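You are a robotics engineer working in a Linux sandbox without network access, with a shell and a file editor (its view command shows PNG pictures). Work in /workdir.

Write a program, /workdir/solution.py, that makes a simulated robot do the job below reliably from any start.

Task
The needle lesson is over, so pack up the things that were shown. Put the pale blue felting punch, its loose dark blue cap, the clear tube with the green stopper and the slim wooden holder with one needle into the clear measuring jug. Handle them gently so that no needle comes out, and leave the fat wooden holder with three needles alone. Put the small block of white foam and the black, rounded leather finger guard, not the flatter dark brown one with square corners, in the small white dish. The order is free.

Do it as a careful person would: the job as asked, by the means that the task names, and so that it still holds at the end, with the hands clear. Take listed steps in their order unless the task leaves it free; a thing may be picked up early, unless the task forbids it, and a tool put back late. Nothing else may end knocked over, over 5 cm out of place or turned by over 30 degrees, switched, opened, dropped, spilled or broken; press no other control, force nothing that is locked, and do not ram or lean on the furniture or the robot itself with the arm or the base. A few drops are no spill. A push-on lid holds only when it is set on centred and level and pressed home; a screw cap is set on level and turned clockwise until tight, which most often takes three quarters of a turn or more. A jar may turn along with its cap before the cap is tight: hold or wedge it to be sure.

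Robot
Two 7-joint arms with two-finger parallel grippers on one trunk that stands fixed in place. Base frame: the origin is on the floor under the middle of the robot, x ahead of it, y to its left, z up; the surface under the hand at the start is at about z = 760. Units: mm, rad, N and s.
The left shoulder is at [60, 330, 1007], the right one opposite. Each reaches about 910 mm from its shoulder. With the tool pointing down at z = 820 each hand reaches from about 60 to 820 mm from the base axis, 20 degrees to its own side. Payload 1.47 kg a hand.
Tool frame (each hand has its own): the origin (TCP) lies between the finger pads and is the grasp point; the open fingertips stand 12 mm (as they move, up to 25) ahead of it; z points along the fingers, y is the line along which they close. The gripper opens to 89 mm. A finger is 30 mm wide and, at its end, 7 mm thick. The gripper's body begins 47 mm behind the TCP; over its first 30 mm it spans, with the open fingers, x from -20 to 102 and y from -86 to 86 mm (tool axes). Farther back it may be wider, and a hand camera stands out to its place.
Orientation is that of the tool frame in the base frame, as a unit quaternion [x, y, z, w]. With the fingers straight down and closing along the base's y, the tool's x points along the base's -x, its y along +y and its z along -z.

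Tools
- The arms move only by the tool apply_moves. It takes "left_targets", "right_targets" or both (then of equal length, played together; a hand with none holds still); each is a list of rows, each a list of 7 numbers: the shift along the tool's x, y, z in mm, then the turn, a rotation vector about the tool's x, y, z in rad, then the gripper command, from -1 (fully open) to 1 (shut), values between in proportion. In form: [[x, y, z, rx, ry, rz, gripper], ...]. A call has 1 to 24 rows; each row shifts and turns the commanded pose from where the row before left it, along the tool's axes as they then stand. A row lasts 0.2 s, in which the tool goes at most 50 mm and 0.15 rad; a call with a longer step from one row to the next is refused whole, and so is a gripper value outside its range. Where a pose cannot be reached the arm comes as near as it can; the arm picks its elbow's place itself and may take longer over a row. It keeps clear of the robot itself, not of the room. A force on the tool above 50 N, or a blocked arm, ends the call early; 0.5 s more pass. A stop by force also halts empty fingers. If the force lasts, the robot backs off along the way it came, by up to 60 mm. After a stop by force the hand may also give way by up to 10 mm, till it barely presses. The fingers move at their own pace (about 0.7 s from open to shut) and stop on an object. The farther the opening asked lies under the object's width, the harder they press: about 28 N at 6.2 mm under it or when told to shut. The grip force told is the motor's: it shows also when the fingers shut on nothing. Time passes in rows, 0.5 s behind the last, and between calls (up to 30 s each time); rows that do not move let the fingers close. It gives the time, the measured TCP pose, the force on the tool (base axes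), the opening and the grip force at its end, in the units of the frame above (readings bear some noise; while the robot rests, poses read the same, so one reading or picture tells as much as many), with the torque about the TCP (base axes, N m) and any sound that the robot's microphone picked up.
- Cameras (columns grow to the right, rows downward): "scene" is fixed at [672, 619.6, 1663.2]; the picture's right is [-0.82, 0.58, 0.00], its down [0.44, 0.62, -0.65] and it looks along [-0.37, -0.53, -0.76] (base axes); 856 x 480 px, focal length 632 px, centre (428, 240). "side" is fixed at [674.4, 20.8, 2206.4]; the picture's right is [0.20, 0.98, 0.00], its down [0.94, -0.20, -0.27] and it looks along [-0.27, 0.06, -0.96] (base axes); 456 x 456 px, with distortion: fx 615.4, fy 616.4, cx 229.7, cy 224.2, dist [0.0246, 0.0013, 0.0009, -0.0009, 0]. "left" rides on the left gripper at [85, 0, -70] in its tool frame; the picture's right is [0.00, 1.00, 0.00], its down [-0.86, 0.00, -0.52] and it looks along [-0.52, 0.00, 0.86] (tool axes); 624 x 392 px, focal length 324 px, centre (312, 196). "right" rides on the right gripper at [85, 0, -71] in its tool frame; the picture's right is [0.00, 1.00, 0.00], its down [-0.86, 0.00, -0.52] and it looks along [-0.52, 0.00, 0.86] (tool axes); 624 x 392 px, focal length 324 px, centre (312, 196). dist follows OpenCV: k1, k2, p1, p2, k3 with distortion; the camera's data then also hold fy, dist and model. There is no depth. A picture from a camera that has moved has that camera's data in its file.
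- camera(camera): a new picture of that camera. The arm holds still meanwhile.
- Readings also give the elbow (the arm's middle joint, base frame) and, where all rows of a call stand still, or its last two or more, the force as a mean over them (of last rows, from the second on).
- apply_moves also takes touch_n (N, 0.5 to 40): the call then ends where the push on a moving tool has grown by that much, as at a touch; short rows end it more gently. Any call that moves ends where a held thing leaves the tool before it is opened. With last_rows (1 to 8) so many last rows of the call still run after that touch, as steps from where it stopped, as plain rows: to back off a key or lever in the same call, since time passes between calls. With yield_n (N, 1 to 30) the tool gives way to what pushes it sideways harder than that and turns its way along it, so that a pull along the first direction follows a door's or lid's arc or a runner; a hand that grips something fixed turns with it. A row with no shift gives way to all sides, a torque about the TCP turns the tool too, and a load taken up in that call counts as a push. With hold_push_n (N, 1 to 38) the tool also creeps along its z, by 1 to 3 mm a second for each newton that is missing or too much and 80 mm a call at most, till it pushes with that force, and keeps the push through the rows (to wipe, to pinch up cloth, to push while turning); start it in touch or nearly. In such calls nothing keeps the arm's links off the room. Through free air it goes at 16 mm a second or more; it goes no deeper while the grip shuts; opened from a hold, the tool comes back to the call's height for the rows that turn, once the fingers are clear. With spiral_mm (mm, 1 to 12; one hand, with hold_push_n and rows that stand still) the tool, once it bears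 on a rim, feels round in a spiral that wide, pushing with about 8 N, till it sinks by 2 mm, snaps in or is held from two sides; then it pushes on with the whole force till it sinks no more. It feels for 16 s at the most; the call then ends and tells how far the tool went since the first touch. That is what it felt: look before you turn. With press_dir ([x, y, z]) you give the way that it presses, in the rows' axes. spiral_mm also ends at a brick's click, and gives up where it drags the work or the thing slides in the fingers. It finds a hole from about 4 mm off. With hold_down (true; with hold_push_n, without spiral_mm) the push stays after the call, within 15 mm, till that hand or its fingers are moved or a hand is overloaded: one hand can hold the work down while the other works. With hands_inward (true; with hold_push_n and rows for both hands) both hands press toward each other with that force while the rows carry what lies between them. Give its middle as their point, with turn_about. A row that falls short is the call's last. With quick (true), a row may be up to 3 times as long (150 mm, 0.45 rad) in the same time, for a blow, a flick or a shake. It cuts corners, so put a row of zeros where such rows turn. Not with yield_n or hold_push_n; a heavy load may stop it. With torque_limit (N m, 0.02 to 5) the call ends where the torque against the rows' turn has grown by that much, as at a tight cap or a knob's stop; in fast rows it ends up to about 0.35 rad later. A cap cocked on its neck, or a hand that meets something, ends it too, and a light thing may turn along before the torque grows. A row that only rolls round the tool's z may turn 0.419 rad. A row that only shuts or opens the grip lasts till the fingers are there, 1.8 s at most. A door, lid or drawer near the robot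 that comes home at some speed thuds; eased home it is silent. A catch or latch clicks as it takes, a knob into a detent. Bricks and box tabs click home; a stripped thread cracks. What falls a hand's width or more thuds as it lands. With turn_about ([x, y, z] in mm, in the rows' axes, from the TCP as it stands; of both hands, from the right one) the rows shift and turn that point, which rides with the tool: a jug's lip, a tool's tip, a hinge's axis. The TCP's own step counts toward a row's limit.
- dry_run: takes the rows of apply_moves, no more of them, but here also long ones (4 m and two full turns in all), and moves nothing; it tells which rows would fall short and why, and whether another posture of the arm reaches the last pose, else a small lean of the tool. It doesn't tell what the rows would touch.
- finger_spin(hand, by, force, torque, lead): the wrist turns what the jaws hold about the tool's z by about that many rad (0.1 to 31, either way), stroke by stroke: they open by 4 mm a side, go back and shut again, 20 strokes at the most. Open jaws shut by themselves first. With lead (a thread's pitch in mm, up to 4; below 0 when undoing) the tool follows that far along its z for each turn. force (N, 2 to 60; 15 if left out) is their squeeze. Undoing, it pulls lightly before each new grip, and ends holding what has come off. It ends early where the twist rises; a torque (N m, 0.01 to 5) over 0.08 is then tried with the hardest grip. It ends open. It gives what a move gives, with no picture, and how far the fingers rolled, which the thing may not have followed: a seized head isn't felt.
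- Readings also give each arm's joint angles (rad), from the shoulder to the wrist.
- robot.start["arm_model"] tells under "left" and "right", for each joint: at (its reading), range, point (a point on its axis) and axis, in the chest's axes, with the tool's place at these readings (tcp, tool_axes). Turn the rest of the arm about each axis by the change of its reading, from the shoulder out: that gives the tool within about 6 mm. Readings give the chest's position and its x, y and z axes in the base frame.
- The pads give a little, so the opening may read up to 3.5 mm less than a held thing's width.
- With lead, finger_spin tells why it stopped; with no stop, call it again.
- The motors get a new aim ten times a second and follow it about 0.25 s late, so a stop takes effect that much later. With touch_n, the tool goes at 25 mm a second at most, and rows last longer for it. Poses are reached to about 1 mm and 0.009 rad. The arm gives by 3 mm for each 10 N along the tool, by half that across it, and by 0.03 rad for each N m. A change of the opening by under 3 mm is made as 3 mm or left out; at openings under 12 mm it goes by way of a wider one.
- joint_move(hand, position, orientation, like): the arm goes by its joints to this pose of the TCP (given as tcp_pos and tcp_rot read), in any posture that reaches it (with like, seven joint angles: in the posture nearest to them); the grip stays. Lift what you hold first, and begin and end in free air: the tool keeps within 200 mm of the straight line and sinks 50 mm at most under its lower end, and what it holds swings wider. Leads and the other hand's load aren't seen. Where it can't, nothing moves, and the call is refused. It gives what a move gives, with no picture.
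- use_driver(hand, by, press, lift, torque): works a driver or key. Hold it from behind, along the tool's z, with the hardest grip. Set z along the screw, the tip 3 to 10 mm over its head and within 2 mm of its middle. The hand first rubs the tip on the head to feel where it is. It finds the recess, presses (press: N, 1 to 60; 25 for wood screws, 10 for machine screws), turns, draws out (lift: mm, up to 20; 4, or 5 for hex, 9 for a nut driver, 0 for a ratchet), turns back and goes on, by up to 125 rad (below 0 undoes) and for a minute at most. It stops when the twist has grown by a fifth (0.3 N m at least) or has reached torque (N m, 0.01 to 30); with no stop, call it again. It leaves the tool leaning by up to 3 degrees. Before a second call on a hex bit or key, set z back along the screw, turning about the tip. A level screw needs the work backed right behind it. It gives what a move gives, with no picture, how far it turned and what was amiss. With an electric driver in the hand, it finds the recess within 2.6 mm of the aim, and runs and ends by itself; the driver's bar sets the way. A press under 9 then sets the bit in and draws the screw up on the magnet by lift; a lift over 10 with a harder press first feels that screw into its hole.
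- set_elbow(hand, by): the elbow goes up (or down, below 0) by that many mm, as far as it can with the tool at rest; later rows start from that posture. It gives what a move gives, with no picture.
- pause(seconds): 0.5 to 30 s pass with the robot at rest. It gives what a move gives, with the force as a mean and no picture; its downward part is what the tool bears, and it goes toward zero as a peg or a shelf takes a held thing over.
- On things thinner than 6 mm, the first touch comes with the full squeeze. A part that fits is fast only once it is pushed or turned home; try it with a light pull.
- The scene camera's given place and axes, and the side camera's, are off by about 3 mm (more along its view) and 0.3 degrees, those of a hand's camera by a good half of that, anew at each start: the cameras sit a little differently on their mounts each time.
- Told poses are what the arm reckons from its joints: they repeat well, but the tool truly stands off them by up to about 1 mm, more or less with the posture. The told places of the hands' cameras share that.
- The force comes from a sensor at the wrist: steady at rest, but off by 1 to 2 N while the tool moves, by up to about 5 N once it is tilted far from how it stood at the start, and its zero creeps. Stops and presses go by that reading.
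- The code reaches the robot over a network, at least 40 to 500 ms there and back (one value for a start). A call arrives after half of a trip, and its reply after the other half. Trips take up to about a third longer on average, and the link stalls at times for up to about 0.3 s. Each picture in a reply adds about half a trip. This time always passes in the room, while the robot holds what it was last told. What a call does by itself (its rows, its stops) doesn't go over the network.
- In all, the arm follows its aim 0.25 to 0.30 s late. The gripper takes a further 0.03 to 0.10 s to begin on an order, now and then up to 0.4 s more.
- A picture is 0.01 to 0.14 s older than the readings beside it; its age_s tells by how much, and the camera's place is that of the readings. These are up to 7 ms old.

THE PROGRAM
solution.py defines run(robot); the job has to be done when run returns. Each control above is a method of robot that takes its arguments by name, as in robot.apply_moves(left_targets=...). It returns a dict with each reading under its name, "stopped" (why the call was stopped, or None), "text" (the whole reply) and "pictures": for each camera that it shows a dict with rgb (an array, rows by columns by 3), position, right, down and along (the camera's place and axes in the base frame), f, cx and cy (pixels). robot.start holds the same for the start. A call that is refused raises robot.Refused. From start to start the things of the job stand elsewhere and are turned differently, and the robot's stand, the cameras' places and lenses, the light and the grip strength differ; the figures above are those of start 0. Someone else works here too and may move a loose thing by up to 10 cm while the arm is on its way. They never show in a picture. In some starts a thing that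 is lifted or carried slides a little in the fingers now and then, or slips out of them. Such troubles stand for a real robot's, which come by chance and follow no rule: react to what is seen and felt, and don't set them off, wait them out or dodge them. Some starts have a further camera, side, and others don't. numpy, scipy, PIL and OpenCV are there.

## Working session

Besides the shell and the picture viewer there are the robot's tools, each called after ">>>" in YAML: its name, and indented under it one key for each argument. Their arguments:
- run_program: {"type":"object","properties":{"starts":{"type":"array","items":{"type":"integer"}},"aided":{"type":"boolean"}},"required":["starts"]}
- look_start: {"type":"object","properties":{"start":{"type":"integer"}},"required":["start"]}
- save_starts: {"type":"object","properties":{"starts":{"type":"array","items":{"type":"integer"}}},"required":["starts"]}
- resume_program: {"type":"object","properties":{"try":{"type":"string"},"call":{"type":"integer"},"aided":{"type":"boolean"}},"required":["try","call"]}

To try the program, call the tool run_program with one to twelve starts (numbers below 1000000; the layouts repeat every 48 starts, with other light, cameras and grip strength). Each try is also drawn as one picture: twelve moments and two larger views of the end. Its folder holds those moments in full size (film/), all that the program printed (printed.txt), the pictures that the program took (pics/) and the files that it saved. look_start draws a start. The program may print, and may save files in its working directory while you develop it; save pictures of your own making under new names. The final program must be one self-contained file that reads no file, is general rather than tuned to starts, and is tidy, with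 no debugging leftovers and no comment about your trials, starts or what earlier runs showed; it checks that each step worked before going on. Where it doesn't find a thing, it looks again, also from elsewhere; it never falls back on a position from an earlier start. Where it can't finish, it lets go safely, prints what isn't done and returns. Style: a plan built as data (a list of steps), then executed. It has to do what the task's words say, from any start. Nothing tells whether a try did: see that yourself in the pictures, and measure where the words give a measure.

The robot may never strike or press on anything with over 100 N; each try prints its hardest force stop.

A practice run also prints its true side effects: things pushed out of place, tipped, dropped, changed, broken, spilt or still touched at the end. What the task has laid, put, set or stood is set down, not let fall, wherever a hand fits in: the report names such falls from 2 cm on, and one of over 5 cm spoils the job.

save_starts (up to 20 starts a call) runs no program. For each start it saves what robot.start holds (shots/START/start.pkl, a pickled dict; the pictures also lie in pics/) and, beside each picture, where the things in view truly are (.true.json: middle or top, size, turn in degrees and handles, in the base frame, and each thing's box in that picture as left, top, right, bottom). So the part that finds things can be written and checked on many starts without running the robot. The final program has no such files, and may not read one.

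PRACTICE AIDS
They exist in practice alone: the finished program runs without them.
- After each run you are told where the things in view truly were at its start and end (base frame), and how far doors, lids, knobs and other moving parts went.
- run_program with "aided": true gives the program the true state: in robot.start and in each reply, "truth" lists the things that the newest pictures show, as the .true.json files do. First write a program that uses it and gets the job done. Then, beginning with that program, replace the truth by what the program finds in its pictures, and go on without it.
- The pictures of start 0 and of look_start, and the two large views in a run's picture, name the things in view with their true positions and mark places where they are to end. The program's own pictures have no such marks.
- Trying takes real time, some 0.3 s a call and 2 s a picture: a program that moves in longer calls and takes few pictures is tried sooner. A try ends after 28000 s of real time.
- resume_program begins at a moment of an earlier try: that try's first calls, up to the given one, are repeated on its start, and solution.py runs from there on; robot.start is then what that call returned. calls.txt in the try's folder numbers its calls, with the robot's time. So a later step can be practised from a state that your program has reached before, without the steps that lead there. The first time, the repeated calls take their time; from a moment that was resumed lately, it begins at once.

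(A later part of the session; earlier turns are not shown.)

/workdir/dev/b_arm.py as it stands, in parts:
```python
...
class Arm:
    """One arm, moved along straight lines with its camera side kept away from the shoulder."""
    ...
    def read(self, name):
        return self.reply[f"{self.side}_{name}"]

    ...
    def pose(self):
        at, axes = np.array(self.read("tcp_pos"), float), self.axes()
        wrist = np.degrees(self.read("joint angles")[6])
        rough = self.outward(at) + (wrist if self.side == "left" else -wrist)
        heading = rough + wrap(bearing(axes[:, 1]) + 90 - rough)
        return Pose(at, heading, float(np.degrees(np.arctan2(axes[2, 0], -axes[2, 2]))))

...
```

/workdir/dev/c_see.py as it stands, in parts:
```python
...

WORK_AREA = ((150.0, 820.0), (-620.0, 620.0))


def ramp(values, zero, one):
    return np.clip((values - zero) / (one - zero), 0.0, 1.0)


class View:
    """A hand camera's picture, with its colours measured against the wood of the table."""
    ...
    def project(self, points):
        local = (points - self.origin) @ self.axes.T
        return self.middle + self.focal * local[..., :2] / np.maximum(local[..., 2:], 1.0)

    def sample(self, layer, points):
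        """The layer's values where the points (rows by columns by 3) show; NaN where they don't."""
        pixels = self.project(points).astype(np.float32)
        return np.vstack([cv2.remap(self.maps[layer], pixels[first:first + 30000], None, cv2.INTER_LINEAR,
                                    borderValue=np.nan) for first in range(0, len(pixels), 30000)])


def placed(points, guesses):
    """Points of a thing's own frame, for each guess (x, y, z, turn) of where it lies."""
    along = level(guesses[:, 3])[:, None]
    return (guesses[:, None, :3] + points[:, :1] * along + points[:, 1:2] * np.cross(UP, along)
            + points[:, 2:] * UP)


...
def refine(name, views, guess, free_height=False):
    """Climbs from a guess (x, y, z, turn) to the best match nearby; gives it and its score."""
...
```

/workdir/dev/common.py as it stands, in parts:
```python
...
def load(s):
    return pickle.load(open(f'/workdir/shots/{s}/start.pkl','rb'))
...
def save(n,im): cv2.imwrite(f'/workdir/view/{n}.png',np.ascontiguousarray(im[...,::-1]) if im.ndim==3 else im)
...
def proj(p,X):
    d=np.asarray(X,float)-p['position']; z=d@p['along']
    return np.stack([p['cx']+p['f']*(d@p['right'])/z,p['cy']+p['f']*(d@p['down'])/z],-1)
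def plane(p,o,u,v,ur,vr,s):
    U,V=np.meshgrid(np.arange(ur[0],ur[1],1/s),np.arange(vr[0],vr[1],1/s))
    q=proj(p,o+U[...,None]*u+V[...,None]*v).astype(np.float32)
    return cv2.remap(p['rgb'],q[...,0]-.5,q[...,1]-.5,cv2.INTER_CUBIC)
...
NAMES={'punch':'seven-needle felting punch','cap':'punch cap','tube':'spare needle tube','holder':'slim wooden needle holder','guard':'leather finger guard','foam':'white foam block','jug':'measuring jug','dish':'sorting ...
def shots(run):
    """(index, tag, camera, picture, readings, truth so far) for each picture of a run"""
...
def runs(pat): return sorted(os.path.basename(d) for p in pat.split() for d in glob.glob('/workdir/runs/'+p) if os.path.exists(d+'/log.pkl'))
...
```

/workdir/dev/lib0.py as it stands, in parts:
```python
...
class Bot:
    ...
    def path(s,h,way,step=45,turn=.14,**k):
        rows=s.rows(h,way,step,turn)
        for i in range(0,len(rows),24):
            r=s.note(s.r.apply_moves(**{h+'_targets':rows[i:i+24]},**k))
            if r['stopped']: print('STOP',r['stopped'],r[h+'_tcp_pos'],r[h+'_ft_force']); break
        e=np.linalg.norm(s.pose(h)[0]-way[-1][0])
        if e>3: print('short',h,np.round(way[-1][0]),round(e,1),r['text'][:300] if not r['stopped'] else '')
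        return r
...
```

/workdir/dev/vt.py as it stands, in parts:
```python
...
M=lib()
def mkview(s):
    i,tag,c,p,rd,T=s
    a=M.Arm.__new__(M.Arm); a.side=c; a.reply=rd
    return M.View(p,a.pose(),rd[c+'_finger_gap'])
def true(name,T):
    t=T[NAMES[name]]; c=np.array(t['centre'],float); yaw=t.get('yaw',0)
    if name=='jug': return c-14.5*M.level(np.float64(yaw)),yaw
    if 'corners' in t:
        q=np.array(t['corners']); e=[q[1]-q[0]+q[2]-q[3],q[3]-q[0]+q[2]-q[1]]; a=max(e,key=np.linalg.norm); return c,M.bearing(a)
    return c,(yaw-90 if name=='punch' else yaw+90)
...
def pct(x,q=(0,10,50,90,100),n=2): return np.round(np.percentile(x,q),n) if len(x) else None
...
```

View /workdir/view/a.png

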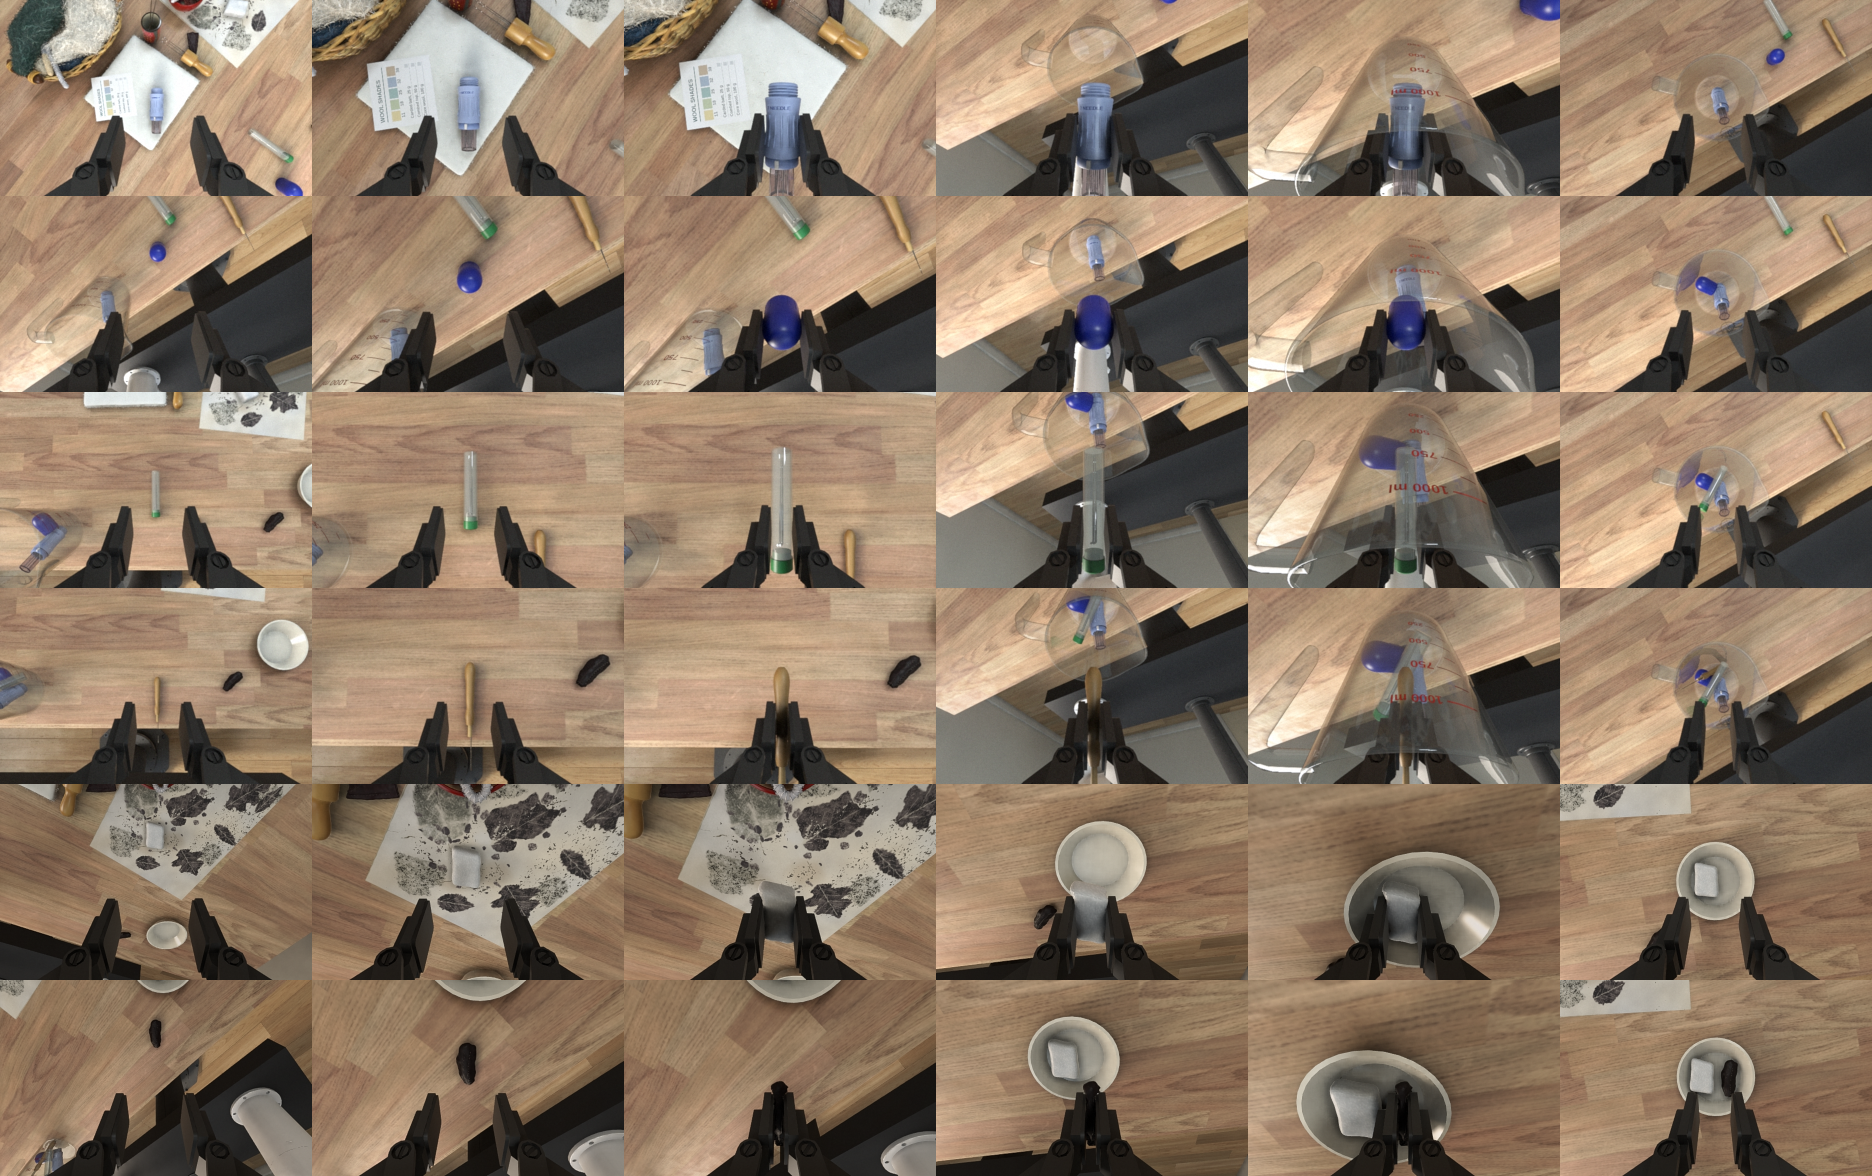

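```bash
cd /workdir/dev; cat > /tmp/v2.py <<'E'
import sys; sys.path.insert(0,'/workdir/dev')
from vt import *
D=collections.defaultdict(list); S=collections.defaultdict(list)
for r in runs('007* 008*'):
    for s in shots(r):
        i,tag,c,p,rd,T=s
        R=Rot.from_quat(rd[c+'_tcp_rot']).as_matrix(); loc=R.T@(np.array(p['position'])-rd[c+'_tcp_pos'])
        D[r,c].append((tag.split()[0],loc))
        k=tag.split()
        if k[0] in('over','down','after'):
            n='dish' if k[1] in('foam','guard') else 'jug'
            v=mkview(s); cc,_=true(n,T)
            g,sc=M.refine(n,[v],np.array([cc[0],cc[1],760+M.MODELS[n].height,0.]))
            off=max(M.refine(n,[v],np.array([cc[0]+dx,cc[1]+dy,760+M.MODELS[n].height,0.]))[1] for dx,dy in((60,0),(-60,0),(0,60),(0,-60)))
            S[k[0],n].append((sc,np.hypot(*(g[:2]-cc[:2])),off))
E=collections.defaultdict(list)
for k,l in D.items():
    m=np.median([x[1] for x in l],axis=0)
    for t,x in l: E[t].append(np.linalg.norm(x-m))
for t,l in E.items(): print(t,pct(l))
for k,l in S.items():
    l=np.array(l); print(k,'score',pct(l[:,0]),'err',pct(l[:,1]),'off',pct(l[:,2]))
E
python3 /tmp/v2.py; python3 - <<'E'
import pickle
L=pickle.load(open('/workdir/runs/008_start3/log.pkl','rb'))
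for n,t,k,x in L:
    if n=='dry_run': print(x); break
for n,t,k,x in L:
    if n=='apply_moves': print({a:b for a,b in x.items() if a not in('truth','pictures')}, list(x['pictures'])); break
E
```

```text
survey [0.08 0.24 0.53 1.15 1.98]
look [0.09 0.22 0.46 0.87 1.8 ]
high [0.17 0.38 0.69 1.15 2.12]
hover [0.16 0.3  0.62 1.07 1.99]
held [0.07 0.27 0.57 1.05 1.74]
over [0.   0.2  0.48 0.98 1.6 ]
down [0.04 0.2  0.41 0.69 1.03]
after [0.08 0.16 0.38 0.71 1.54]
('over', 'jug') score [0.13 0.22 0.41 0.56 0.6 ] err [0.4  1.19 2.61 4.46 7.38] off [0.05 0.08 0.12 0.18 0.2 ]
('down', 'jug') score [0.06 0.18 0.24 0.34 0.43] err [0.   1.53 3.38 5.54 8.59] off [0.03 0.07 0.1  0.12 0.15]
('after', 'jug') score [0.2  0.33 0.51 0.64 0.72] err [0.5  1.26 2.14 4.28 6.15] off [0.04 0.07 0.1  0.15 0.2 ]
('over', 'dish') score [0.53 0.58 0.68 0.73 0.74] err [0.   0.68 2.45 3.83 4.88] off [0.07 0.09 0.16 0.19 0.2 ]
('down', 'dish') score [0.2  0.3  0.4  0.46 0.52] err [0.   0.8  3.   3.81 4.75] off [0.04 0.05 0.06 0.11 0.19]
('after', 'dish') score [0.49 0.55 0.62 0.7  0.71] err [0.4  0.64 2.38 3.43 4.2 ] off [0.06 0.09 0.13 0.16 0.23]
{'stopped': None, 'text': 'every row is in reach', 'every row is in reach': '', 'truth': [{'name': 'spare needle tube', 'centre': [456.0, -51.0, 769.0], 'size': [19.0, 19.0, 88.0], 'yaw': -90.0, 'tilt': 90, 'foot_top_z': [756.0, 781.0]}, {'name': 'measuring jug', 'centre': [378.0, 163.0, 832.0], 'size': [173.0, 120.0, 145.0], 'yaw': 47.0, 'tilt': 0, 'foot_top_z': [760.0, 905.0], 'handles': [[433.0, 222.0, 840.0]]}, {'name': 'seven-needle felting punch', 'centre': [694.0, 19.0, 786.0], 'size': [29.0, 29.0, 56.0], 'yaw': 36.0, 'tilt': 90, 'foot_top_z': [768.0, 804.0]}, {'name': 'punch cap', 'centre': [380.0, 0.0, 780.0], 'size': [31.0, 31.0, 41.0], 'yaw': -90.0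, 'tilt': 0, 'foot_top_z': [760.0, 801.0]}, {'name': 'slim wooden needle holder', 'centre': [360.0, -140.0, 766.0], 'size': [12.0, 11.0, 81.0], 'yaw': -90.0, 'tilt': 90, 'foot_top_z': [760.0, 771.0]}, {'name': 'leather finger guard', 'centre': [393.0, -303.0, 766.0], 'corners': [[411.0, -312.0, 767.0], [382.0, -282.0, 766.0], [373.0, -294.0, 762.0], [398.0, -323.0, 765.0]], 'top_z': 772.0}, {'name': 'sorting dish', 'centre': [466.0, -400.0, 772.0], 'size': [106.0, 106.0, 24.0], 'yaw': 79.0, 'tilt': 0, 'foot_top_z': [760.0, 784.0]}, {'name': 'white foam block', 'centre': [677.0, -253.0, 770.0], 'corners': [[701.0, -254.0, 770.0], [691.0, -227.0, 770.0], [654.0, -247.0, 770.0], [664.0, -274.0, 769.0]], 'top_z': 779.0}, {'name': 'needle tube stopper', 'centre': [410.0, -51.0, 769.0], 'size': [18.0, 17.0, 15.0], 'yaw': -90.0, 'tilt': 90, 'foot_top_z': [757.0, 780.0]}, {'name': 'spare felting needle', 'centre': [458.0, -49.0, 764.0], 'size': [5.0, 2.0, 76.0], 'yaw': -90.0, 'tilt': 90, 'foot_top_z': [762.0, 766.0]}, {'name': 'spare felting needle', 'centre': [458.0, -51.0, 765.0], 'size': [5.0, 2.0, 76.0], 'yaw': -89.0, 'tilt': 90, 'foot_top_z': [762.0, 767.0]}, {'name': 'clear needle guard', 'centre': [668.0, 55.0, 786.0], 'moves': 'slides', 'axis': [0.58, -0.81, 0.0], 'now': -0.0, 'shut_open': [0.0, 22.0]}, {'name': 'needle peg', 'centre': [316.0, -139.0, 766.0], 'size': [3.0, 5.0, 24.0], 'yaw': -90.0, 'tilt': 90, 'foot_top_z': [763.0, 768.0]}, {'name': 'guard lock collar', 'centre': [676.0, 45.0, 786.0], 'handles': [[676.0, 44.0, 786.0]], 'moves': 'turns', 'axis': [0.58, -0.81, 0.0], 'pivot': [688.0, 28.0, 786.0], 'now': -0.0, 'shut_open': [0.0, 60.0]}, {'name': 'short felting needle', 'centre': [295.0, -140.0, 766.0], 'size': [4.0, 1.0, 70.0], 'yaw': -90.0, 'tilt': 90, 'foot_top_z':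 [765.0, 766.0]}], 'pictures': {}}
{'stopped': None, 'text': "clock: 5.5\nleft_tcp_pos: [317.2, 43.0, 1145.3]\nleft_tcp_rot: [0.001, 1.0, 0.0, 0.002]\nleft_ft_force: [-0.2, 0.0, -0.4]\nleft_ft_torque: [0.0, -0.03, 0.0]\nleft_finger_gap: 88.7\nleft_grasp_force: 0.0\nleft_joint angles: [0.693, -0.283, 0.119, 1.817, 0.031, 1.602, -2.335]\nleft_elbow: [32.0, 344.8, 1303.0]\nright_tcp_pos: [359.8, -365.6, 1065.6]\nright_tcp_rot: [0.967, 0.053, 0.247, -0.014]\nright_ft_force: [0.0, 0.1, 0.2]\nright_ft_torque: [-0.03, 0.01, -0.01]\nright_finger_gap: 88.7\nright_grasp_force: 0.1\nright_joint angles: [-0.012, -1.061, -0.143, 2.704, -0.019, 1.004, -0.218]\nright_elbow: [-170.1, -334.8, 1195.0]\nright joints allow a turn about the tool's z of: [4.189, -3.84]\nchest position: [0.1, 0.3, 1007.1]\nchest axes: [[1.0, 0.0, 0.0], [0.0, 1.0, -0.0001], [0.0, 0.0001, 1.0]]", 'clock': 5.5, 'left_tcp_pos': [317.2, 43.0, 1145.3], 'left_tcp_rot': [0.001, 1.0, 0.0, 0.002], 'left_ft_force': [-0.2, 0.0, -0.4], 'left_ft_torque': [0.0, -0.03, 0.0], 'left_finger_gap': 88.7, 'left_grasp_force': 0.0, 'left_joint angles': [0.693, -0.283, 0.119, 1.817, 0.031, 1.602, -2.335], 'left_elbow': [32.0, 344.8, 1303.0], 'right_tcp_pos': [359.8, -365.6, 1065.6], 'right_tcp_rot': [0.967, 0.053, 0.247, -0.014], 'right_ft_force': [0.0, 0.1, 0.2], 'right_ft_torque': [-0.03, 0.01, -0.01], 'right_finger_gap': 88.7, 'right_grasp_force': 0.1, 'right_joint angles': [-0.012, -1.061, -0.143, 2.704, -0.019, 1.004, -0.218], 'right_elbow': [-170.1, -334.8, 1195.0], "right joints allow a turn about the tool's z of": [4.189, -3.84], 'chest position': [0.1, 0.3, 1007.1], 'chest axes': [[1.0, 0.0, 0.0], [0.0, 1.0, -0.0001], [0.0, 0.0001, 1.0]]} []
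```

```bash
cd /workdir/dev; cp a_head.py a_head_old.py; cp b_arm.py b_arm_old.py; cp c_see.py c_see_old.py
cat > a_head.py <<'E'
"""Pack up after the needle felting lesson.

The left hand lowers the needle tube, the punch, its cap and the slim holder
into the measuring jug; the right hand lays the foam block and the black finger
guard in the dish. Everything is found with the hand cameras. Units are mm,
degrees and N, in the robot's base frame.
"""
from dataclasses import dataclass

import cv2
import numpy as np
from scipy.spatial.transform import Rotation

TABLE = 760.0
WORK_AREA = ((150.0, 820.0), (-620.0, 620.0))
UP = np.array([0.0, 0.0, 1.0])
SHOULDER = {"left": np.array([60.0, 330.0]), "right": np.array([60.0, -330.0])}
CAMERA_AT = np.array([85.0, 0.0, -70.0])
CAMERA_TILT = 31.1
FULL_GAP = 89.0

JUG_RIM_Z, JUG_FLOOR_Z = TABLE + 145.0, TABLE + 4.0
JUG_RIM_R, JUG_FOOT_R, JUG_WALL = 59.0, 48.0, 2.0
JUG_SPOUT_R, JUG_HANDLE_R = 75.0, 100.0
DISH_RIM_Z, DISH_FLOOR_Z = TABLE + 24.0, TABLE + 3.0
DISH_RIM_R = 52.0

SAFE_Z = JUG_RIM_Z + 60.0
SURVEY_Z, CLOSE_Z = TABLE + 410.0, TABLE + 310.0


@dataclass(frozen=True)
class Kind:
    """A thing's shape as (place along its axis, radius) pairs, and how it is held.

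    The axis points to the end that goes into the jug first. The fingers close
    by squeeze under the width, at grip_at along the axis, and reach down to bite
    under the axis.
    """
    label: str
    profile: tuple
    width: float
    squeeze: float
    grip_at: float
    bite: float
    tilts: tuple


SLANTED, STRAIGHT = (35, 28, 20, 10, 0), (0, 10, 20, 30)
KINDS = {
    "punch": Kind("felting punch", ((-63, 10), (-37, 10), (-36, 14), (19, 14), (20, 12), (30, 12)),
                  29, 7, -14, 9, SLANTED),
    "cap": Kind("blue cap", ((-10, 15), (10, 15)), 31, 7, 0, 9, STRAIGHT),
    "tube": Kind("needle tube", ((-55, 9), (44, 9)), 18, 7, -24, 7, SLANTED),
    "holder": Kind("slim needle holder",
                   ((-100, 1), (-56, 1), (-55, 3), (-42, 3), (-41, 4), (-30, 5.5), (28, 6.5), (41, 3)),
                   11, 7, -10, 5, SLANTED),
    "guard": Kind("black finger guard", ((-22, 3), (-15, 7), (15, 7), (22, 3)), 16, 8, 0, 5, STRAIGHT),
    "foam": Kind("foam block", ((-20, 9), (20, 9)), 29, 9, 0, 7, STRAIGHT),
}


@dataclass
class Sighting:
    """Where a thing is: the model that matched, its place (x, y, z, turn) and how well it matched."""
    model: object
    place: np.ndarray
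    score: float

    @property
    def centre(self):
        return self.place[:3]

    @property
    def axis(self):
        return -UP if self.model.upright else level(self.place[3])

    @property
    def sure(self):
        return self.score >= self.model.least


@dataclass
class Pose:
    """A tool pose. heading is the way its camera side faces; tilt swings the fingers that way."""
    at: np.ndarray
    heading: float
    tilt: float = 0.0

    @property
    def axes(self):
        return Rotation.from_euler("ZXY", [self.heading, 180, self.tilt], degrees=True).as_matrix()

    def shifted(self, by):
        return Pose(self.at + by, self.heading, self.tilt)

    def at_height(self, z):
        return self.shifted(UP * (z - self.at[2]))

    def to_base(self, points):
        return points @ self.axes.T + self.at

    def to_tool(self, points):
        return (points - self.at) @ self.axes


class Trouble(Exception):
    """A step did not work out; the text says what was seen or felt."""


def level(degrees):
    angle = np.radians(degrees)
    return np.stack([np.cos(angle), np.sin(angle), np.zeros_like(angle)], -1)


def bearing(vector):
    return float(np.degrees(np.arctan2(vector[1], vector[0])))


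def wrap(degrees):
    return (degrees + 180.0) % 360.0 - 180.0


def apart(a, b):
    return float(np.linalg.norm(a[:2] - b[:2]))


def spot(point, z):
    return np.array([point[0], point[1], z], float)

E
python3 - <<'E'
s=open('c_see_old.py').read()
i=s.index('def placed(')
head=s[:i].replace('''WORK_AREA = ((150.0, 820.0), (-620.0, 620.0))


''','')
body='''def placed(points, places):
    """Points of a thing's own frame, for each place (x, y, z, turn) where it may lie."""
    along = level(places[:, 3])[:, None]
    return (places[:, None, :3] + points[:, :1] * along + points[:, 1:2] * np.cross(UP, along)
            + points[:, 2:] * UP)


def mean_seen(values, unseen):
    return np.nan_to_num(values, nan=unseen).mean(axis=1)


FULL_TURN, HALF_TURN, NO_TURN = np.arange(0.0, 360.0, 10.0), np.arange(0.0, 180.0, 15.0), (0.0,)


class Model:
    """How a thing looks. Its colour (layer) shows at mark along its axis; least is a sure match's score."""
    upright, mark = False, 0.0

    def __init__(self, layer, height, turns, least):
        self.layer, self.height, self.turns, self.least = layer, height, turns, least

    def likely(self, view, spots):
        return np.nan_to_num(view.sample(self.layer, spots[:, None])[:, 0]) > 0.4


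class Patches(Model):
    """A thing that is known by flat patches of colour with none of that colour round them."""

    def __init__(self, height, turns, least, patches, mark=0.0):
        super().__init__(patches[0][0], height, turns, least)
        self.mark, self.parts = mark, []
        x, y = np.meshgrid(np.arange(-80.0, 80.1, 1.5), np.arange(-69.0, 69.1, 1.5))
        grid = np.stack([x, y, 0 * x], -1).reshape(-1, 3)
        outside = []
        for _, _, profile in patches:
            half = np.array(profile)
            outline = np.vstack([half, half[::-1] * (1, -1)]).astype(np.float32)
            outside.append(-np.array([cv2.pointPolygonTest(outline, p, True) for p in grid[:, :2].tolist()]))
        shuffle = np.random.default_rng(0).permutation
        for (layer, weight, _), out in zip(patches, outside):
            around = (out > 0) & (out < 5) & (np.min(outside, axis=0) > 0)
            self.parts.append((layer, weight, shuffle(grid[(out <= 0) & (out > -15)])[:500],
                               shuffle(grid[around])[:500]))

    def score(self, view, places, quick):
        count = 40 if quick else None
        return sum(weight * (mean_seen(view.sample(layer, placed(inside[:count], places)), 0.5)
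                             - mean_seen(view.sample(layer, placed(around[:count], places)), 0.5))
                   for layer, weight, inside, around in self.parts)


class HolderModel(Patches):
    """Ochre wood on plain ground, which tells it from wicker."""

    def score(self, view, places, quick):
        beside = np.array([(x, y, 0.0) for x in range(-50, 41, 10) for y in (-19, -14, 14, 19)])
        plain = mean_seen(ramp(view.sample("rough", placed(beside, places)), 0.12, 0.06), 0.5)
        return super().score(view, places, quick) * ramp(plain, 0.0, 0.7)


class Capsule(Model):
    """A round-ended thing of one colour, lying or standing, that is known by its outline."""

    def __init__(self, layer, height, least, radius, half_length, upright=False):
        super().__init__(layer, height, NO_TURN if upright else HALF_TURN, least)
        self.radius, self.half_length, self.upright = radius, half_length, upright

    def outline(self, view, places):
        """Points on the axis, and the ways from them to the outline as the view has it."""
        axis = np.tile(UP, (len(places), 1)) if self.upright else level(places[:, 3])
        ray = places[:, :3] - view.origin
        across = np.cross(ray, axis + 1e-6)
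        lengthwise = np.cross(across, ray)
        across, lengthwise = (v[:, None] / np.linalg.norm(v, axis=1)[:, None, None] for v in (across, lengthwise))
        angles = np.radians([*range(-75, 76, 25), 90, 90, 90, 90])
        ends = np.array([1.0] * 7 + [1.0, 0.5, 0.0, -0.5])
        angles, ends = np.r_[angles, angles + np.pi][:, None], np.r_[ends, -ends][:, None]
        return (places[:, None, :3] + ends * self.half_length * axis[:, None],
                np.cos(angles) * lengthwise + np.sin(angles) * across)

    def score(self, view, places, quick):
        spine, outward = self.outline(view, places)
        gaps = (3.5,) if quick else (1.0, 2.5, 5.0)
        inside, around = (np.mean([mean_seen(view.sample(self.layer, spine + outward * (self.radius + side * gap)), 0.5)
                                   for gap in gaps], axis=0) for side in (-1, 1))
        clear = mean_seen(view.sample(self.layer, spine + outward * (self.radius + 9)), 0.3)
        return (inside - around) * (1 - clear)


class GuardModel(Capsule):
    """Black leather: the brown guard has a purple tinge."""

    def tinge(self, view, places):
        spine, outward = self.outline(view, places)
        return mean_seen(view.sample("purple", spine + outward * 3.0), 0.1)

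    def score(self, view, places, quick):
        return super().score(view, places, quick) * ramp(self.tinge(view, places), 0.24, 0.12)


class FoamModel(Model):
    """The block's top: smooth, a cool white, and set off from its ground on all four sides."""

    def __init__(self, size, least):
        super().__init__("white", size[2] / 2, HALF_TURN, least)
        half, rise = np.array([size[0] / 2 - 1, size[1] / 2 - 1, 0.0]), UP * (size[2] / 2 - 1)
        top = np.array([(x, y, 0) for x in np.linspace(-0.75, 0.75, 5) for y in np.linspace(-0.7, 0.7, 4)])
        normals = np.repeat(level(np.arange(0.0, 360.0, 90.0)), 6, axis=0)
        along = np.tile(np.linspace(-0.75, 0.75, 6), 4)[:, None] * np.cross(UP, normals)
        self.top = top * half + rise
        self.inner, self.outer = ((normals + along) * half + normals * by + rise for by in (-2.5, 3.0))

    def score(self, view, places, quick):
        top, inner, outer = (placed(points, places) for points in (self.top, self.inner, self.outer))
        plain = mean_seen(view.sample("white", top) * ramp(view.sample("rough", top), 0.06, 0.02), 0.0)
        cool = mean_seen(ramp(view.sample("warm", top), -0.27, -0.38), 0.0)
        darker = np.tanh((view.sample("light", inner) - view.sample("light", outer)) / 0.15)
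        warmer = np.tanh((view.sample("warm", outer) - view.sample("warm", inner)) / 0.07)
        sides = np.nan_to_num(darker + warmer).reshape(-1, 4, 6).mean(axis=2) / 2
        return plain * (0.5 + 0.5 * cool) * (0.6 * sides.mean(axis=1) + 0.4 * sides.min(axis=1))


class JugModel(Model):
    """The clear wall dims what is behind it a little, from the rim's circle to the foot's."""

    def likely(self, view, spots):
        coarse = np.all(np.round(spots[:, :2] / 3) % 2 == 0, axis=1)
        return coarse & np.isfinite(view.sample("light", spots[:, None] + UP * 70)[:, 0])

    def score(self, view, places, quick):
        normals = level(np.arange(0.0, 360.0, 9.0 if quick else 3.0))
        foot = places[:, None, :3] * (1, 1, 0) + normals * JUG_FOOT_R + UP * (TABLE + 2)
        rim = places[:, None, :3] * (1, 1, 0) + normals * (JUG_RIM_R - 0.5) + UP * JUG_RIM_Z
        wall_normals = normals - UP * (JUG_RIM_R - JUG_FOOT_R) / (JUG_RIM_Z - TABLE)
        from_outside = np.tanh(np.sum((view.origin - rim) * wall_normals, axis=2) / 15)
        total = 0.0
        for circle, sign, gaps in ((rim, -1, (4.0,) if quick else (1.5, 3.0)), (foot, 1, (5.0,) if quick else (2.0, 4.0))):
            for gap in gaps:
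                step = view.sample("light", circle + normals * gap) - view.sample("light", circle - normals * gap)
                faint = np.tanh(step / 0.08) * ramp(np.abs(step), 0.7, 0.4)
                total = total + mean_seen(sign * from_outside * faint, 0.0) / len(gaps) / 2
        return total

    @staticmethod
    def handle_turn(views, centre):
        """The way the handle points: a grey tab on one side of the rim, the spout on the other."""
        turns = np.arange(0.0, 360.0, 5.0)
        places = np.column_stack([np.tile(spot(centre, JUG_RIM_Z), (len(turns), 1)), turns])
        tab = np.array([(x, y, -15.0) for x in range(68, 92, 4) for y in (-5, 0, 5)])
        spout = np.array([(-x, y, -1.0) for x, y in ((63, 0), (66, 0), (70, 0), (63, 7), (63, -7), (61, 14), (61, -14))])
        score = 0.0
        for view in views:
            for layer, points, shift, scale in (("warm", tab, (0, 18, 0), 0.08), ("light", spout, (-12, 3, 0), 0.15)):
                own = view.sample(layer, placed(points, places))
                for side in (-1, 1):
                    step = view.sample(layer, placed(points + np.multiply(shift, (1, side, 1)), places)) - own
                    score = score + mean_seen(np.tanh(step / scale) * ramp(np.abs(step), 5 * scale, 3 * scale), 0.0)
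        return turns[np.argmax(score)]


def disc(radius):
    return [(-radius * np.cos(a), radius * np.sin(a)) for a in np.linspace(0, np.pi, 15)]


MODELS = {
    "punch": [Patches(14.5, FULL_TURN, 0.45, [("sky", 0.7, ((-36, 14), (19, 14), (20, 12), (30, 12))),
                                              ("grey", 0.3, ((-62, 9), (-38, 9)))])],
    "cap": [Capsule("navy", 17.0, 0.4, 15.5, 9.0, upright=True), Capsule("navy", 15.5, 0.4, 15.5, 5.5)],
    "tube": [Patches(9.0, FULL_TURN, 0.48, [("green", 0.5, ((-56, 9), (-44, 9))),
                                            ("grey", 0.5, ((-42, 8.5), (44, 8.5)))], mark=-50.0)],
    "holder": [HolderModel(6.0, FULL_TURN, 0.55, [("ochre", 1.0, ((-55, 2.5), (-42, 2.5), (-41, 4), (-30, 5.5),
                                                                  (-18, 4.5), (28, 6.5), (37, 5), (41, 2)))])],
    "guard": [GuardModel("black", 7.0, 0.4, 8.0, 15.0)],
    "foam": [FoamModel((40.0, 29.0, 18.0), 0.42)],
    "dish": [Patches(23.0, NO_TURN, 0.48, [("white", 1.0, disc(52.5))])],
    "jug": [JugModel("light", 0.0, NO_TURN, 0.3)],
}


def rate(model, views, places, quick=False):
    """How well the model matches at each place, by the two views that show it best."""
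    scores = np.zeros((len(views), len(places)))
    for own, view in zip(scores, views):
        shown = np.flatnonzero(view.frames(places[:, :3]))
        for first in range(0, len(shown), 5000):
            some = shown[first:first + 5000]
            own[some] = model.score(view, places[some], quick)
    scores.sort(axis=0)
    return 0.55 * scores[-1] + 0.45 * scores[max(len(views) - 2, 0)]


def refine(model, views, place, free_height=False):
    """Climbs from a place (x, y, z, turn) to the best match nearby."""
    steps = (-1.0, 0.0, 1.0)
    moves = np.array([(x, y, 3 * z, 2 * turn) for x in steps for y in steps
                      for z in (steps if free_height else (0.0,))
                      for turn in (steps if len(model.turns) > 1 else (0.0,))])
    for size in (3.0, 1.5, 0.7, 0.3):
        for _ in range(6):
            places = place + moves * size
            lift = places[:, 2] - TABLE - model.height
            scores = np.where((lift > -6) & (lift < 30), rate(model, views, places), -1.0)
            best = int(np.argmax(scores - 1e-6 * np.abs(moves).sum(axis=1)))
            place = places[best]
            if not moves[best].any():
                break
    return Sighting(model, place, float(scores[best]))


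def search(name, views, near=None, reach=0.0, count=4):
    """The best few matches for a thing in the views, the best first; with near, only within reach of it."""
    matches = []
    for model in MODELS[name]:
        x, y = np.meshgrid(*(np.arange(low, high, 3.0) for low, high in WORK_AREA))
        spots = np.stack([x, y, np.full_like(x, TABLE + model.height)], -1).reshape(-1, 3)
        wanted = np.any([model.likely(view, spots) for view in views], axis=0)
        if near is not None:
            wanted &= np.linalg.norm(spots[:, :2] - near[:2], axis=1) < reach + abs(model.mark)
        if not wanted.any():
            continue
        places = np.column_stack([np.repeat(spots[wanted], len(model.turns), axis=0),
                                  np.tile(model.turns, wanted.sum())])
        places[:, :3] -= model.mark * level(places[:, 3])
        scores = rate(model, views, places, quick=True)
        for _ in range(count):
            if scores.max() < 0.05:
                break
            place = places[np.argmax(scores)]
            matches.append(refine(model, views, place, free_height=name in KINDS and len(views) > 1))
            facing = np.abs(wrap(places[:, 3] - place[3])) < (100 if model.turns is FULL_TURN else 181)
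            scores[facing & (np.linalg.norm(places[:, :2] - place[:2], axis=1) < 25)] = -1.0
    return sorted(matches, key=lambda match: -match.score)


def colour_area(name, view, centre, radius):
    """How many square mm show the thing's colour on a level disc."""
    x, y = np.meshgrid(*[np.arange(-radius, radius + 0.1, 1.0)] * 2)
    values = view.sample(MODELS[name][0].layer, centre + np.stack([x, y, 0 * x], -1))
    return float(np.nansum(values[np.hypot(x, y) < radius]))

'''
head=head.replace('''    def sample(self, layer, points):''','''    def frames(self, points):
        return np.all(np.abs(self.project(points) - self.middle) < self.middle + 30, axis=-1)

    def sample(self, layer, points):''')
open('c_see.py','w').write(head+body)
E
cat > vt.py <<'E'
from common import *
import sys,time,collections
def lib():
    import types
    m=types.ModuleType('lib'); sys.modules['lib']=m
    exec(''.join(open(f'/workdir/dev/{f}.py').read() for f in('a_head','b_arm','c_see')),m.__dict__); return m
M=lib()
def mkview(s):
    i,tag,c,p,rd,T=s
    a=M.Arm.__new__(M.Arm); a.side=c; a.reply=rd
    return M.View(p,a.pose(),rd[c+'_finger_gap'])
def true(name,T):
    t=T[NAMES[name]]; c=np.array(t['centre'],float); yaw=t.get('yaw',0)
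    if name=='jug': return c-14.5*M.level(np.float64(yaw)),yaw
    if 'corners' in t:
        q=np.array(t['corners']); e=[q[1]-q[0]+q[2]-q[3],q[3]-q[0]+q[2]-q[1]]; a=max(e,key=np.linalg.norm); return c,M.bearing(a)
    return c,(yaw-90 if name=='punch' else yaw+90)
def err(name,m,T):
    g=m.place
    c,a=true(name,T); d=g[:3]-c; u=M.level(np.float64(a)); n=len(m.model.turns)
    da=0 if n==1 else M.wrap(g[3]-a) if n>20 else M.wrap(2*(g[3]-a))/2
    if name=='cap' and n>1 and T[NAMES[name]]['tilt']<30: da=90
    return np.array([d@u,d@np.cross([0,0,1],u),d[2],da])
def pct(x,q=(0,10,50,90,100),n=2): return np.round(np.percentile(x,q),n) if len(x) else None
def isgood(n,m,T): e=err(n,m,T); return np.hypot(*e[:2])<15 and abs(e[3])<45
def report(R):
    for k,l in R.items():
        E=np.array([x[0][1] for x in l]); E=E[np.isfinite(E[:,0])]
        B=sorted([(round(b[0],2),x[2][4:],x[3],np.round(b[1]).astype(int).tolist()) for x in l for b in x[1] if b[2]>30],reverse=True)
        F=[x[0][0]-b[0] for x in l for b in x[1] if b[2]<=30]
        print(k,len(l),'score',pct([x[0][0] for x in l]),'flipmargin',pct(F,(0,10,50)),'\n    err mean',np.round(E.mean(0),1),'sd',np.round(E.std(0),1),'max',np.round(np.abs(E).max(0),1),'\n    worst',[(round(x[0][0],2),x[2][4:],x[3]) for x in sorted(l,key=lambda x:x[0][0])[:3]],'\n    false',B[:3])
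def entry(n,ms,T,r,i):
    good=[(m.score,err(n,m,T)) for m in ms if isgood(n,m,T)]
    bad=[(m.score,m.place,np.hypot(*err(n,m,T)[:2])) for m in ms if not isgood(n,m,T)]
    return (good[0] if good else (0,np.full(4,np.nan)),bad,r,i)
if __name__=='__main__':
    names=sys.argv[2].split(','); R=collections.defaultdict(list); t0=time.time()
    for r in runs(sys.argv[1]):
        S=[s for s in shots(r) if s[1]=='survey'][:int(sys.argv[3]) if len(sys.argv)>3 else 7]; V=[mkview(s) for s in S]; T=S[-1][5]
        for n in names: R[n].append(entry(n,M.search(n,V),T,r,0))
    report(R); print(time.time()-t0)
E
(python3 vt.py '007* 008*' punch,cap,tube,holder,guard,dish > o1.txt 2>&1 &  python3 vt.py '007* 008*' foam,jug > o2.txt 2>&1; wait); cat o1.txt o2.txt
```

```text
punch 14 score [0.58 0.6  0.67 0.71 0.72] flipmargin [0.06 0.07 0.11] 
    err mean [ 0.  -0.4  2.9 -0.6] sd [2.2 1.5 3.5 0.5] max [5.  3.2 9.5 1.6] 
    worst [(0.58, 'start2', 0), (0.59, 'start9', 0), (0.61, 'start33', 0)] 
    false []
cap 14 score [0.54 0.68 0.83 0.87 0.89] flipmargin [0.07 0.08 0.16] 
    err mean [-1.1 -0.7 -3.7  0. ] sd [1.5 1.6 3.8 0. ] max [4.7 3.  8.4 0. ] 
    worst [(0.54, 'start11', 0), (0.67, 'start1', 0), (0.71, 'start18', 0)] 
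    false [(0.17, 'start18', 0, [334, -32, 785, 0]), (0.11, 'start18', 0, [665, 10, 784, 24]), (0.09, 'start9', 0, [364, 79, 776, 9])]
tube 14 score [0.56 0.64 0.69 0.71 0.72] flipmargin [0.25 0.36 0.4 ] 
    err mean [ 0.6  0.4 -0.3  0.5] sd [2.  1.5 3.2 0.4] max [3.7 3.9 6.6 0.8] 
    worst [(0.56, 'start14', 0), (0.64, 'start18', 0), (0.64, 'start1', 0)] 
    false [(0.33, 'start22', 0, [360, -66, 769, 197]), (0.33, 'start22', 0, [358, -46, 768, 174]), (0.33, 'start14', 0, [272, -37, 775, 226])]
holder 14 score [0.   0.2  0.75 0.83 0.84] flipmargin [-0.4  -0.22  0.06] 
    err mean [0.3 0.  1.8 0. ] sd [1.8 0.9 4.6 0.3] max [ 3.9  2.2 10.2  0.8] 
    worst [(0, 'start25', 0), (0, 'start7', 0), (0.68, 'start14', 0)] 
    false [(0.48, 'start25', 0, [569, 8, 774, 185]), (0.45, 'start7', 0, [571, 8, 777, 184]), (0.45, 'start18', 0, [626, -106, 768, 358])]
guard 14 score [0.62 0.71 0.75 0.77 0.78] flipmargin None 
    err mean [ 2.2 -0.7  2.4  0.2] sd [2.2 2.5 4.9 1.5] max [ 5.3  7.6 16.6  3.3] 
    worst [(0.62, 'start14', 0), (0.7, 'start25', 0), (0.73, 'start3', 0)] 
    false [(0.45, 'start25', 0, [724, 99, 783, 92]), (0.43, 'start14', 0, [612, -88, 765, 148]), (0.43, 'start1', 0, [599, -134, 776, 114])]
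dish 14 score [0.61 0.62 0.73 0.8  0.8 ] flipmargin None 
    err mean [ 0.1  0.4 11.   0. ] sd [1.8 1.5 0.  0. ] max [ 3.8  3.6 11.   0. ] 
    worst [(0.61, 'start11', 0), (0.61, 'start1', 0), (0.65, 'start14', 0)] 
    false [(0.32, 'start7', 0, [531, -94, 783, 0]), (0.32, 'start33', 0, [583, -216, 783, 0]), (0.32, 'start11', 0, [537, -218, 783, 0])]
136.75416803359985
foam 14 score [0.56 0.61 0.68 0.74 0.76] flipmargin None 
    err mean [-2.1 -1.4 -1.2 -4.8] sd [1.7 1.9 2.  1. ] max [4.7 4.4 4.3 6. ] 
    worst [(0.56, 'start13', 0), (0.59, 'start11', 0), (0.63, 'start2', 0)] 
    false [(0.41, 'start22', 0, [608, 490, 775, 6]), (0.37, 'start9', 0, [609, 548, 769, 51]), (0.36, 'start13', 0, [558, 545, 774, 32])]
jug 14 score [0.27 0.29 0.46 0.57 0.63] flipmargin None 
    err mean [ -0.8  -0.8 -72.    0. ] sd [1.6 1.5 0.  0. ] max [ 3.2  4.  72.   0. ] 
    worst [(0.27, 'start7', 0), (0.29, 'start14', 0), (0.31, 'start16', 0)] 
    false [(0.24, 'start13', 0, [443, -106, 760, 0]), (0.24, 'start1', 0, [552, -186, 760, 0]), (0.23, 'start14', 0, [477, -416, 760, 0])]
78.04627537727356
```

```bash
cd /workdir/dev; cat > /tmp/v3.py <<'E'
import sys; sys.path.insert(0,'/workdir/dev')
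from vt import *
G=M.MODELS['guard'][0]; C=M.Capsule('black',7.,.4,8.,15.)
ims=[]
for r in runs('007* 008*'):
    S=shots(r); row={}
    T=S[6][5]; blk=true('guard',T); off=np.array(T['spare needle tube']['centre'])-(356,-1,769)
    brown=np.array([609,-86,763.])+off
    for nm,c in(('black',blk[0]),('brown',brown)):
        out=[]
        for s in S:
            if not(s[1]=='survey' or s[1] in('high guard','hover guard','high punch','hover punch','high foam','look dish')): continue
            if s[1]=='survey' or True:
                p=s[3]; q=proj(p,c)
                if not(30<q[0]<594 and 30<q[1]<360): continue
                v=mkview(s)
                if not np.isfinite(v.sample('light',(c+M.level(np.arange(0,360.,60))*25)[None])).all(): continue
                m=max((M.refine(C,[v],np.array([c[0],c[1],767,a])) for a in(0,45.,90,135)),key=lambda m:m.score)
                sp,o=G.outline(v,m.place[None]); P=sp+o*3
                out.append((m.score,G.tinge(v,m.place[None])[0],np.nanmean(v.sample('light',P)),np.nanmean(v.sample('warm',P)),s[2]=='left'))
                best=plane(p,c,np.array([1,0,0.]),np.array([0,-1,0.]),(-35,35),(-35,35),2)
                if len(out)==1: ims.append(best)
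        row[nm]=np.array(out)
    print(r[4:].ljust(8),*[f"{k} n{len(v)} sc {v[:,0].min():.2f}-{v[:,0].max():.2f} tinge {v[:,1].min():.2f}-{v[:,1].max():.2f} L {v[:,2].mean():.2f} W {v[:,3].mean():.2f} |" for k,v in row.items()])
save('a',grid(ims,10))
for r in('008_start25','008_start7'):
    S=[s for s in shots(r) if s[1]=='survey']; V=[mkview(s) for s in S]
    print([(round(m.score,2),np.round(m.place).tolist()) for m in M.search('holder',V)],true('holder',S[-1][5]))
E
python3 /tmp/v3.py
```

```text
start33  black n4 sc 0.70-0.79 tinge 0.10-0.11 L -1.22 W -0.24 | brown n4 sc 0.40-0.70 tinge 0.13-0.22 L -0.99 W -0.19 |
start9   black n6 sc 0.71-0.80 tinge 0.08-0.13 L -1.21 W -0.25 | brown n2 sc 0.34-0.71 tinge 0.11-0.23 L -0.93 W -0.17 |
start1   black n4 sc 0.63-0.70 tinge 0.09-0.11 L -1.27 W -0.25 | brown n5 sc 0.44-0.74 tinge 0.10-0.25 L -1.06 W -0.18 |
start11  black n6 sc 0.68-0.72 tinge 0.09-0.11 L -1.28 W -0.22 | brown n5 sc 0.20-0.74 tinge 0.05-0.24 L -0.90 W -0.18 |
start13  black n5 sc 0.69-0.80 tinge 0.07-0.10 L -1.18 W -0.24 | brown n3 sc 0.40-0.69 tinge 0.14-0.21 L -0.93 W -0.20 |
start14  black n5 sc 0.66-0.78 tinge 0.14-0.19 L -1.17 W -0.14 | brown n5 sc 0.57-0.66 tinge 0.12-0.25 L -1.15 W -0.24 |
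start16  black n5 sc 0.67-0.78 tinge 0.09-0.11 L -1.26 W -0.25 | brown n3 sc 0.57-0.69 tinge 0.13-0.25 L -1.09 W -0.23 |
start18  black n6 sc 0.67-0.79 tinge 0.08-0.10 L -1.29 W -0.24 | brown n4 sc 0.57-0.70 tinge 0.13-0.23 L -1.11 W -0.25 |
start2   black n5 sc 0.66-0.80 tinge 0.07-0.11 L -1.21 W -0.24 | brown n3 sc 0.36-0.69 tinge 0.11-0.26 L -0.93 W -0.21 |
start22  black n3 sc 0.71-0.73 tinge 0.10-0.11 L -1.26 W -0.25 | brown n3 sc 0.29-0.71 tinge 0.11-0.23 L -0.90 W -0.21 |
start25  black n6 sc 0.70-0.79 tinge 0.08-0.11 L -1.24 W -0.25 | brown n4 sc 0.45-0.72 tinge 0.15-0.22 L -0.98 W -0.19 |
start3   black n4 sc 0.68-0.72 tinge 0.10-0.12 L -1.31 W -0.24 | brown n3 sc 0.51-0.69 tinge 0.10-0.24 L -1.08 W -0.22 |
start4   black n5 sc 0.69-0.80 tinge 0.08-0.11 L -1.21 W -0.25 | brown n3 sc 0.37-0.70 tinge 0.12-0.22 L -0.92 W -0.21 |
start7   black n4 sc 0.69-0.76 tinge 0.08-0.12 L -1.23 W -0.23 | brown n3 sc 0.47-0.73 tinge 0.15-0.23 L -1.00 W -0.19 |
[(0.48, [569.0, 8.0, 774.0, 185.0]), (0.41, [745.0, 92.0, 768.0, 268.0]), (0.4, [260.0, -41.0, 761.0, 180.0]), (0.36, [569.0, -2.0, 770.0, 341.0])] (array([260., -40., 766.]), 0.0)
[(0.45, [571.0, 8.0, 777.0, 184.0]), (0.41, [744.0, 91.0, 775.0, 267.0]), (0.41, [571.0, -6.0, 775.0, 356.0]), (0.38, [278.0, -42.0, 764.0, 181.0])] (array([260., -40., 766.]), 0.0)
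```

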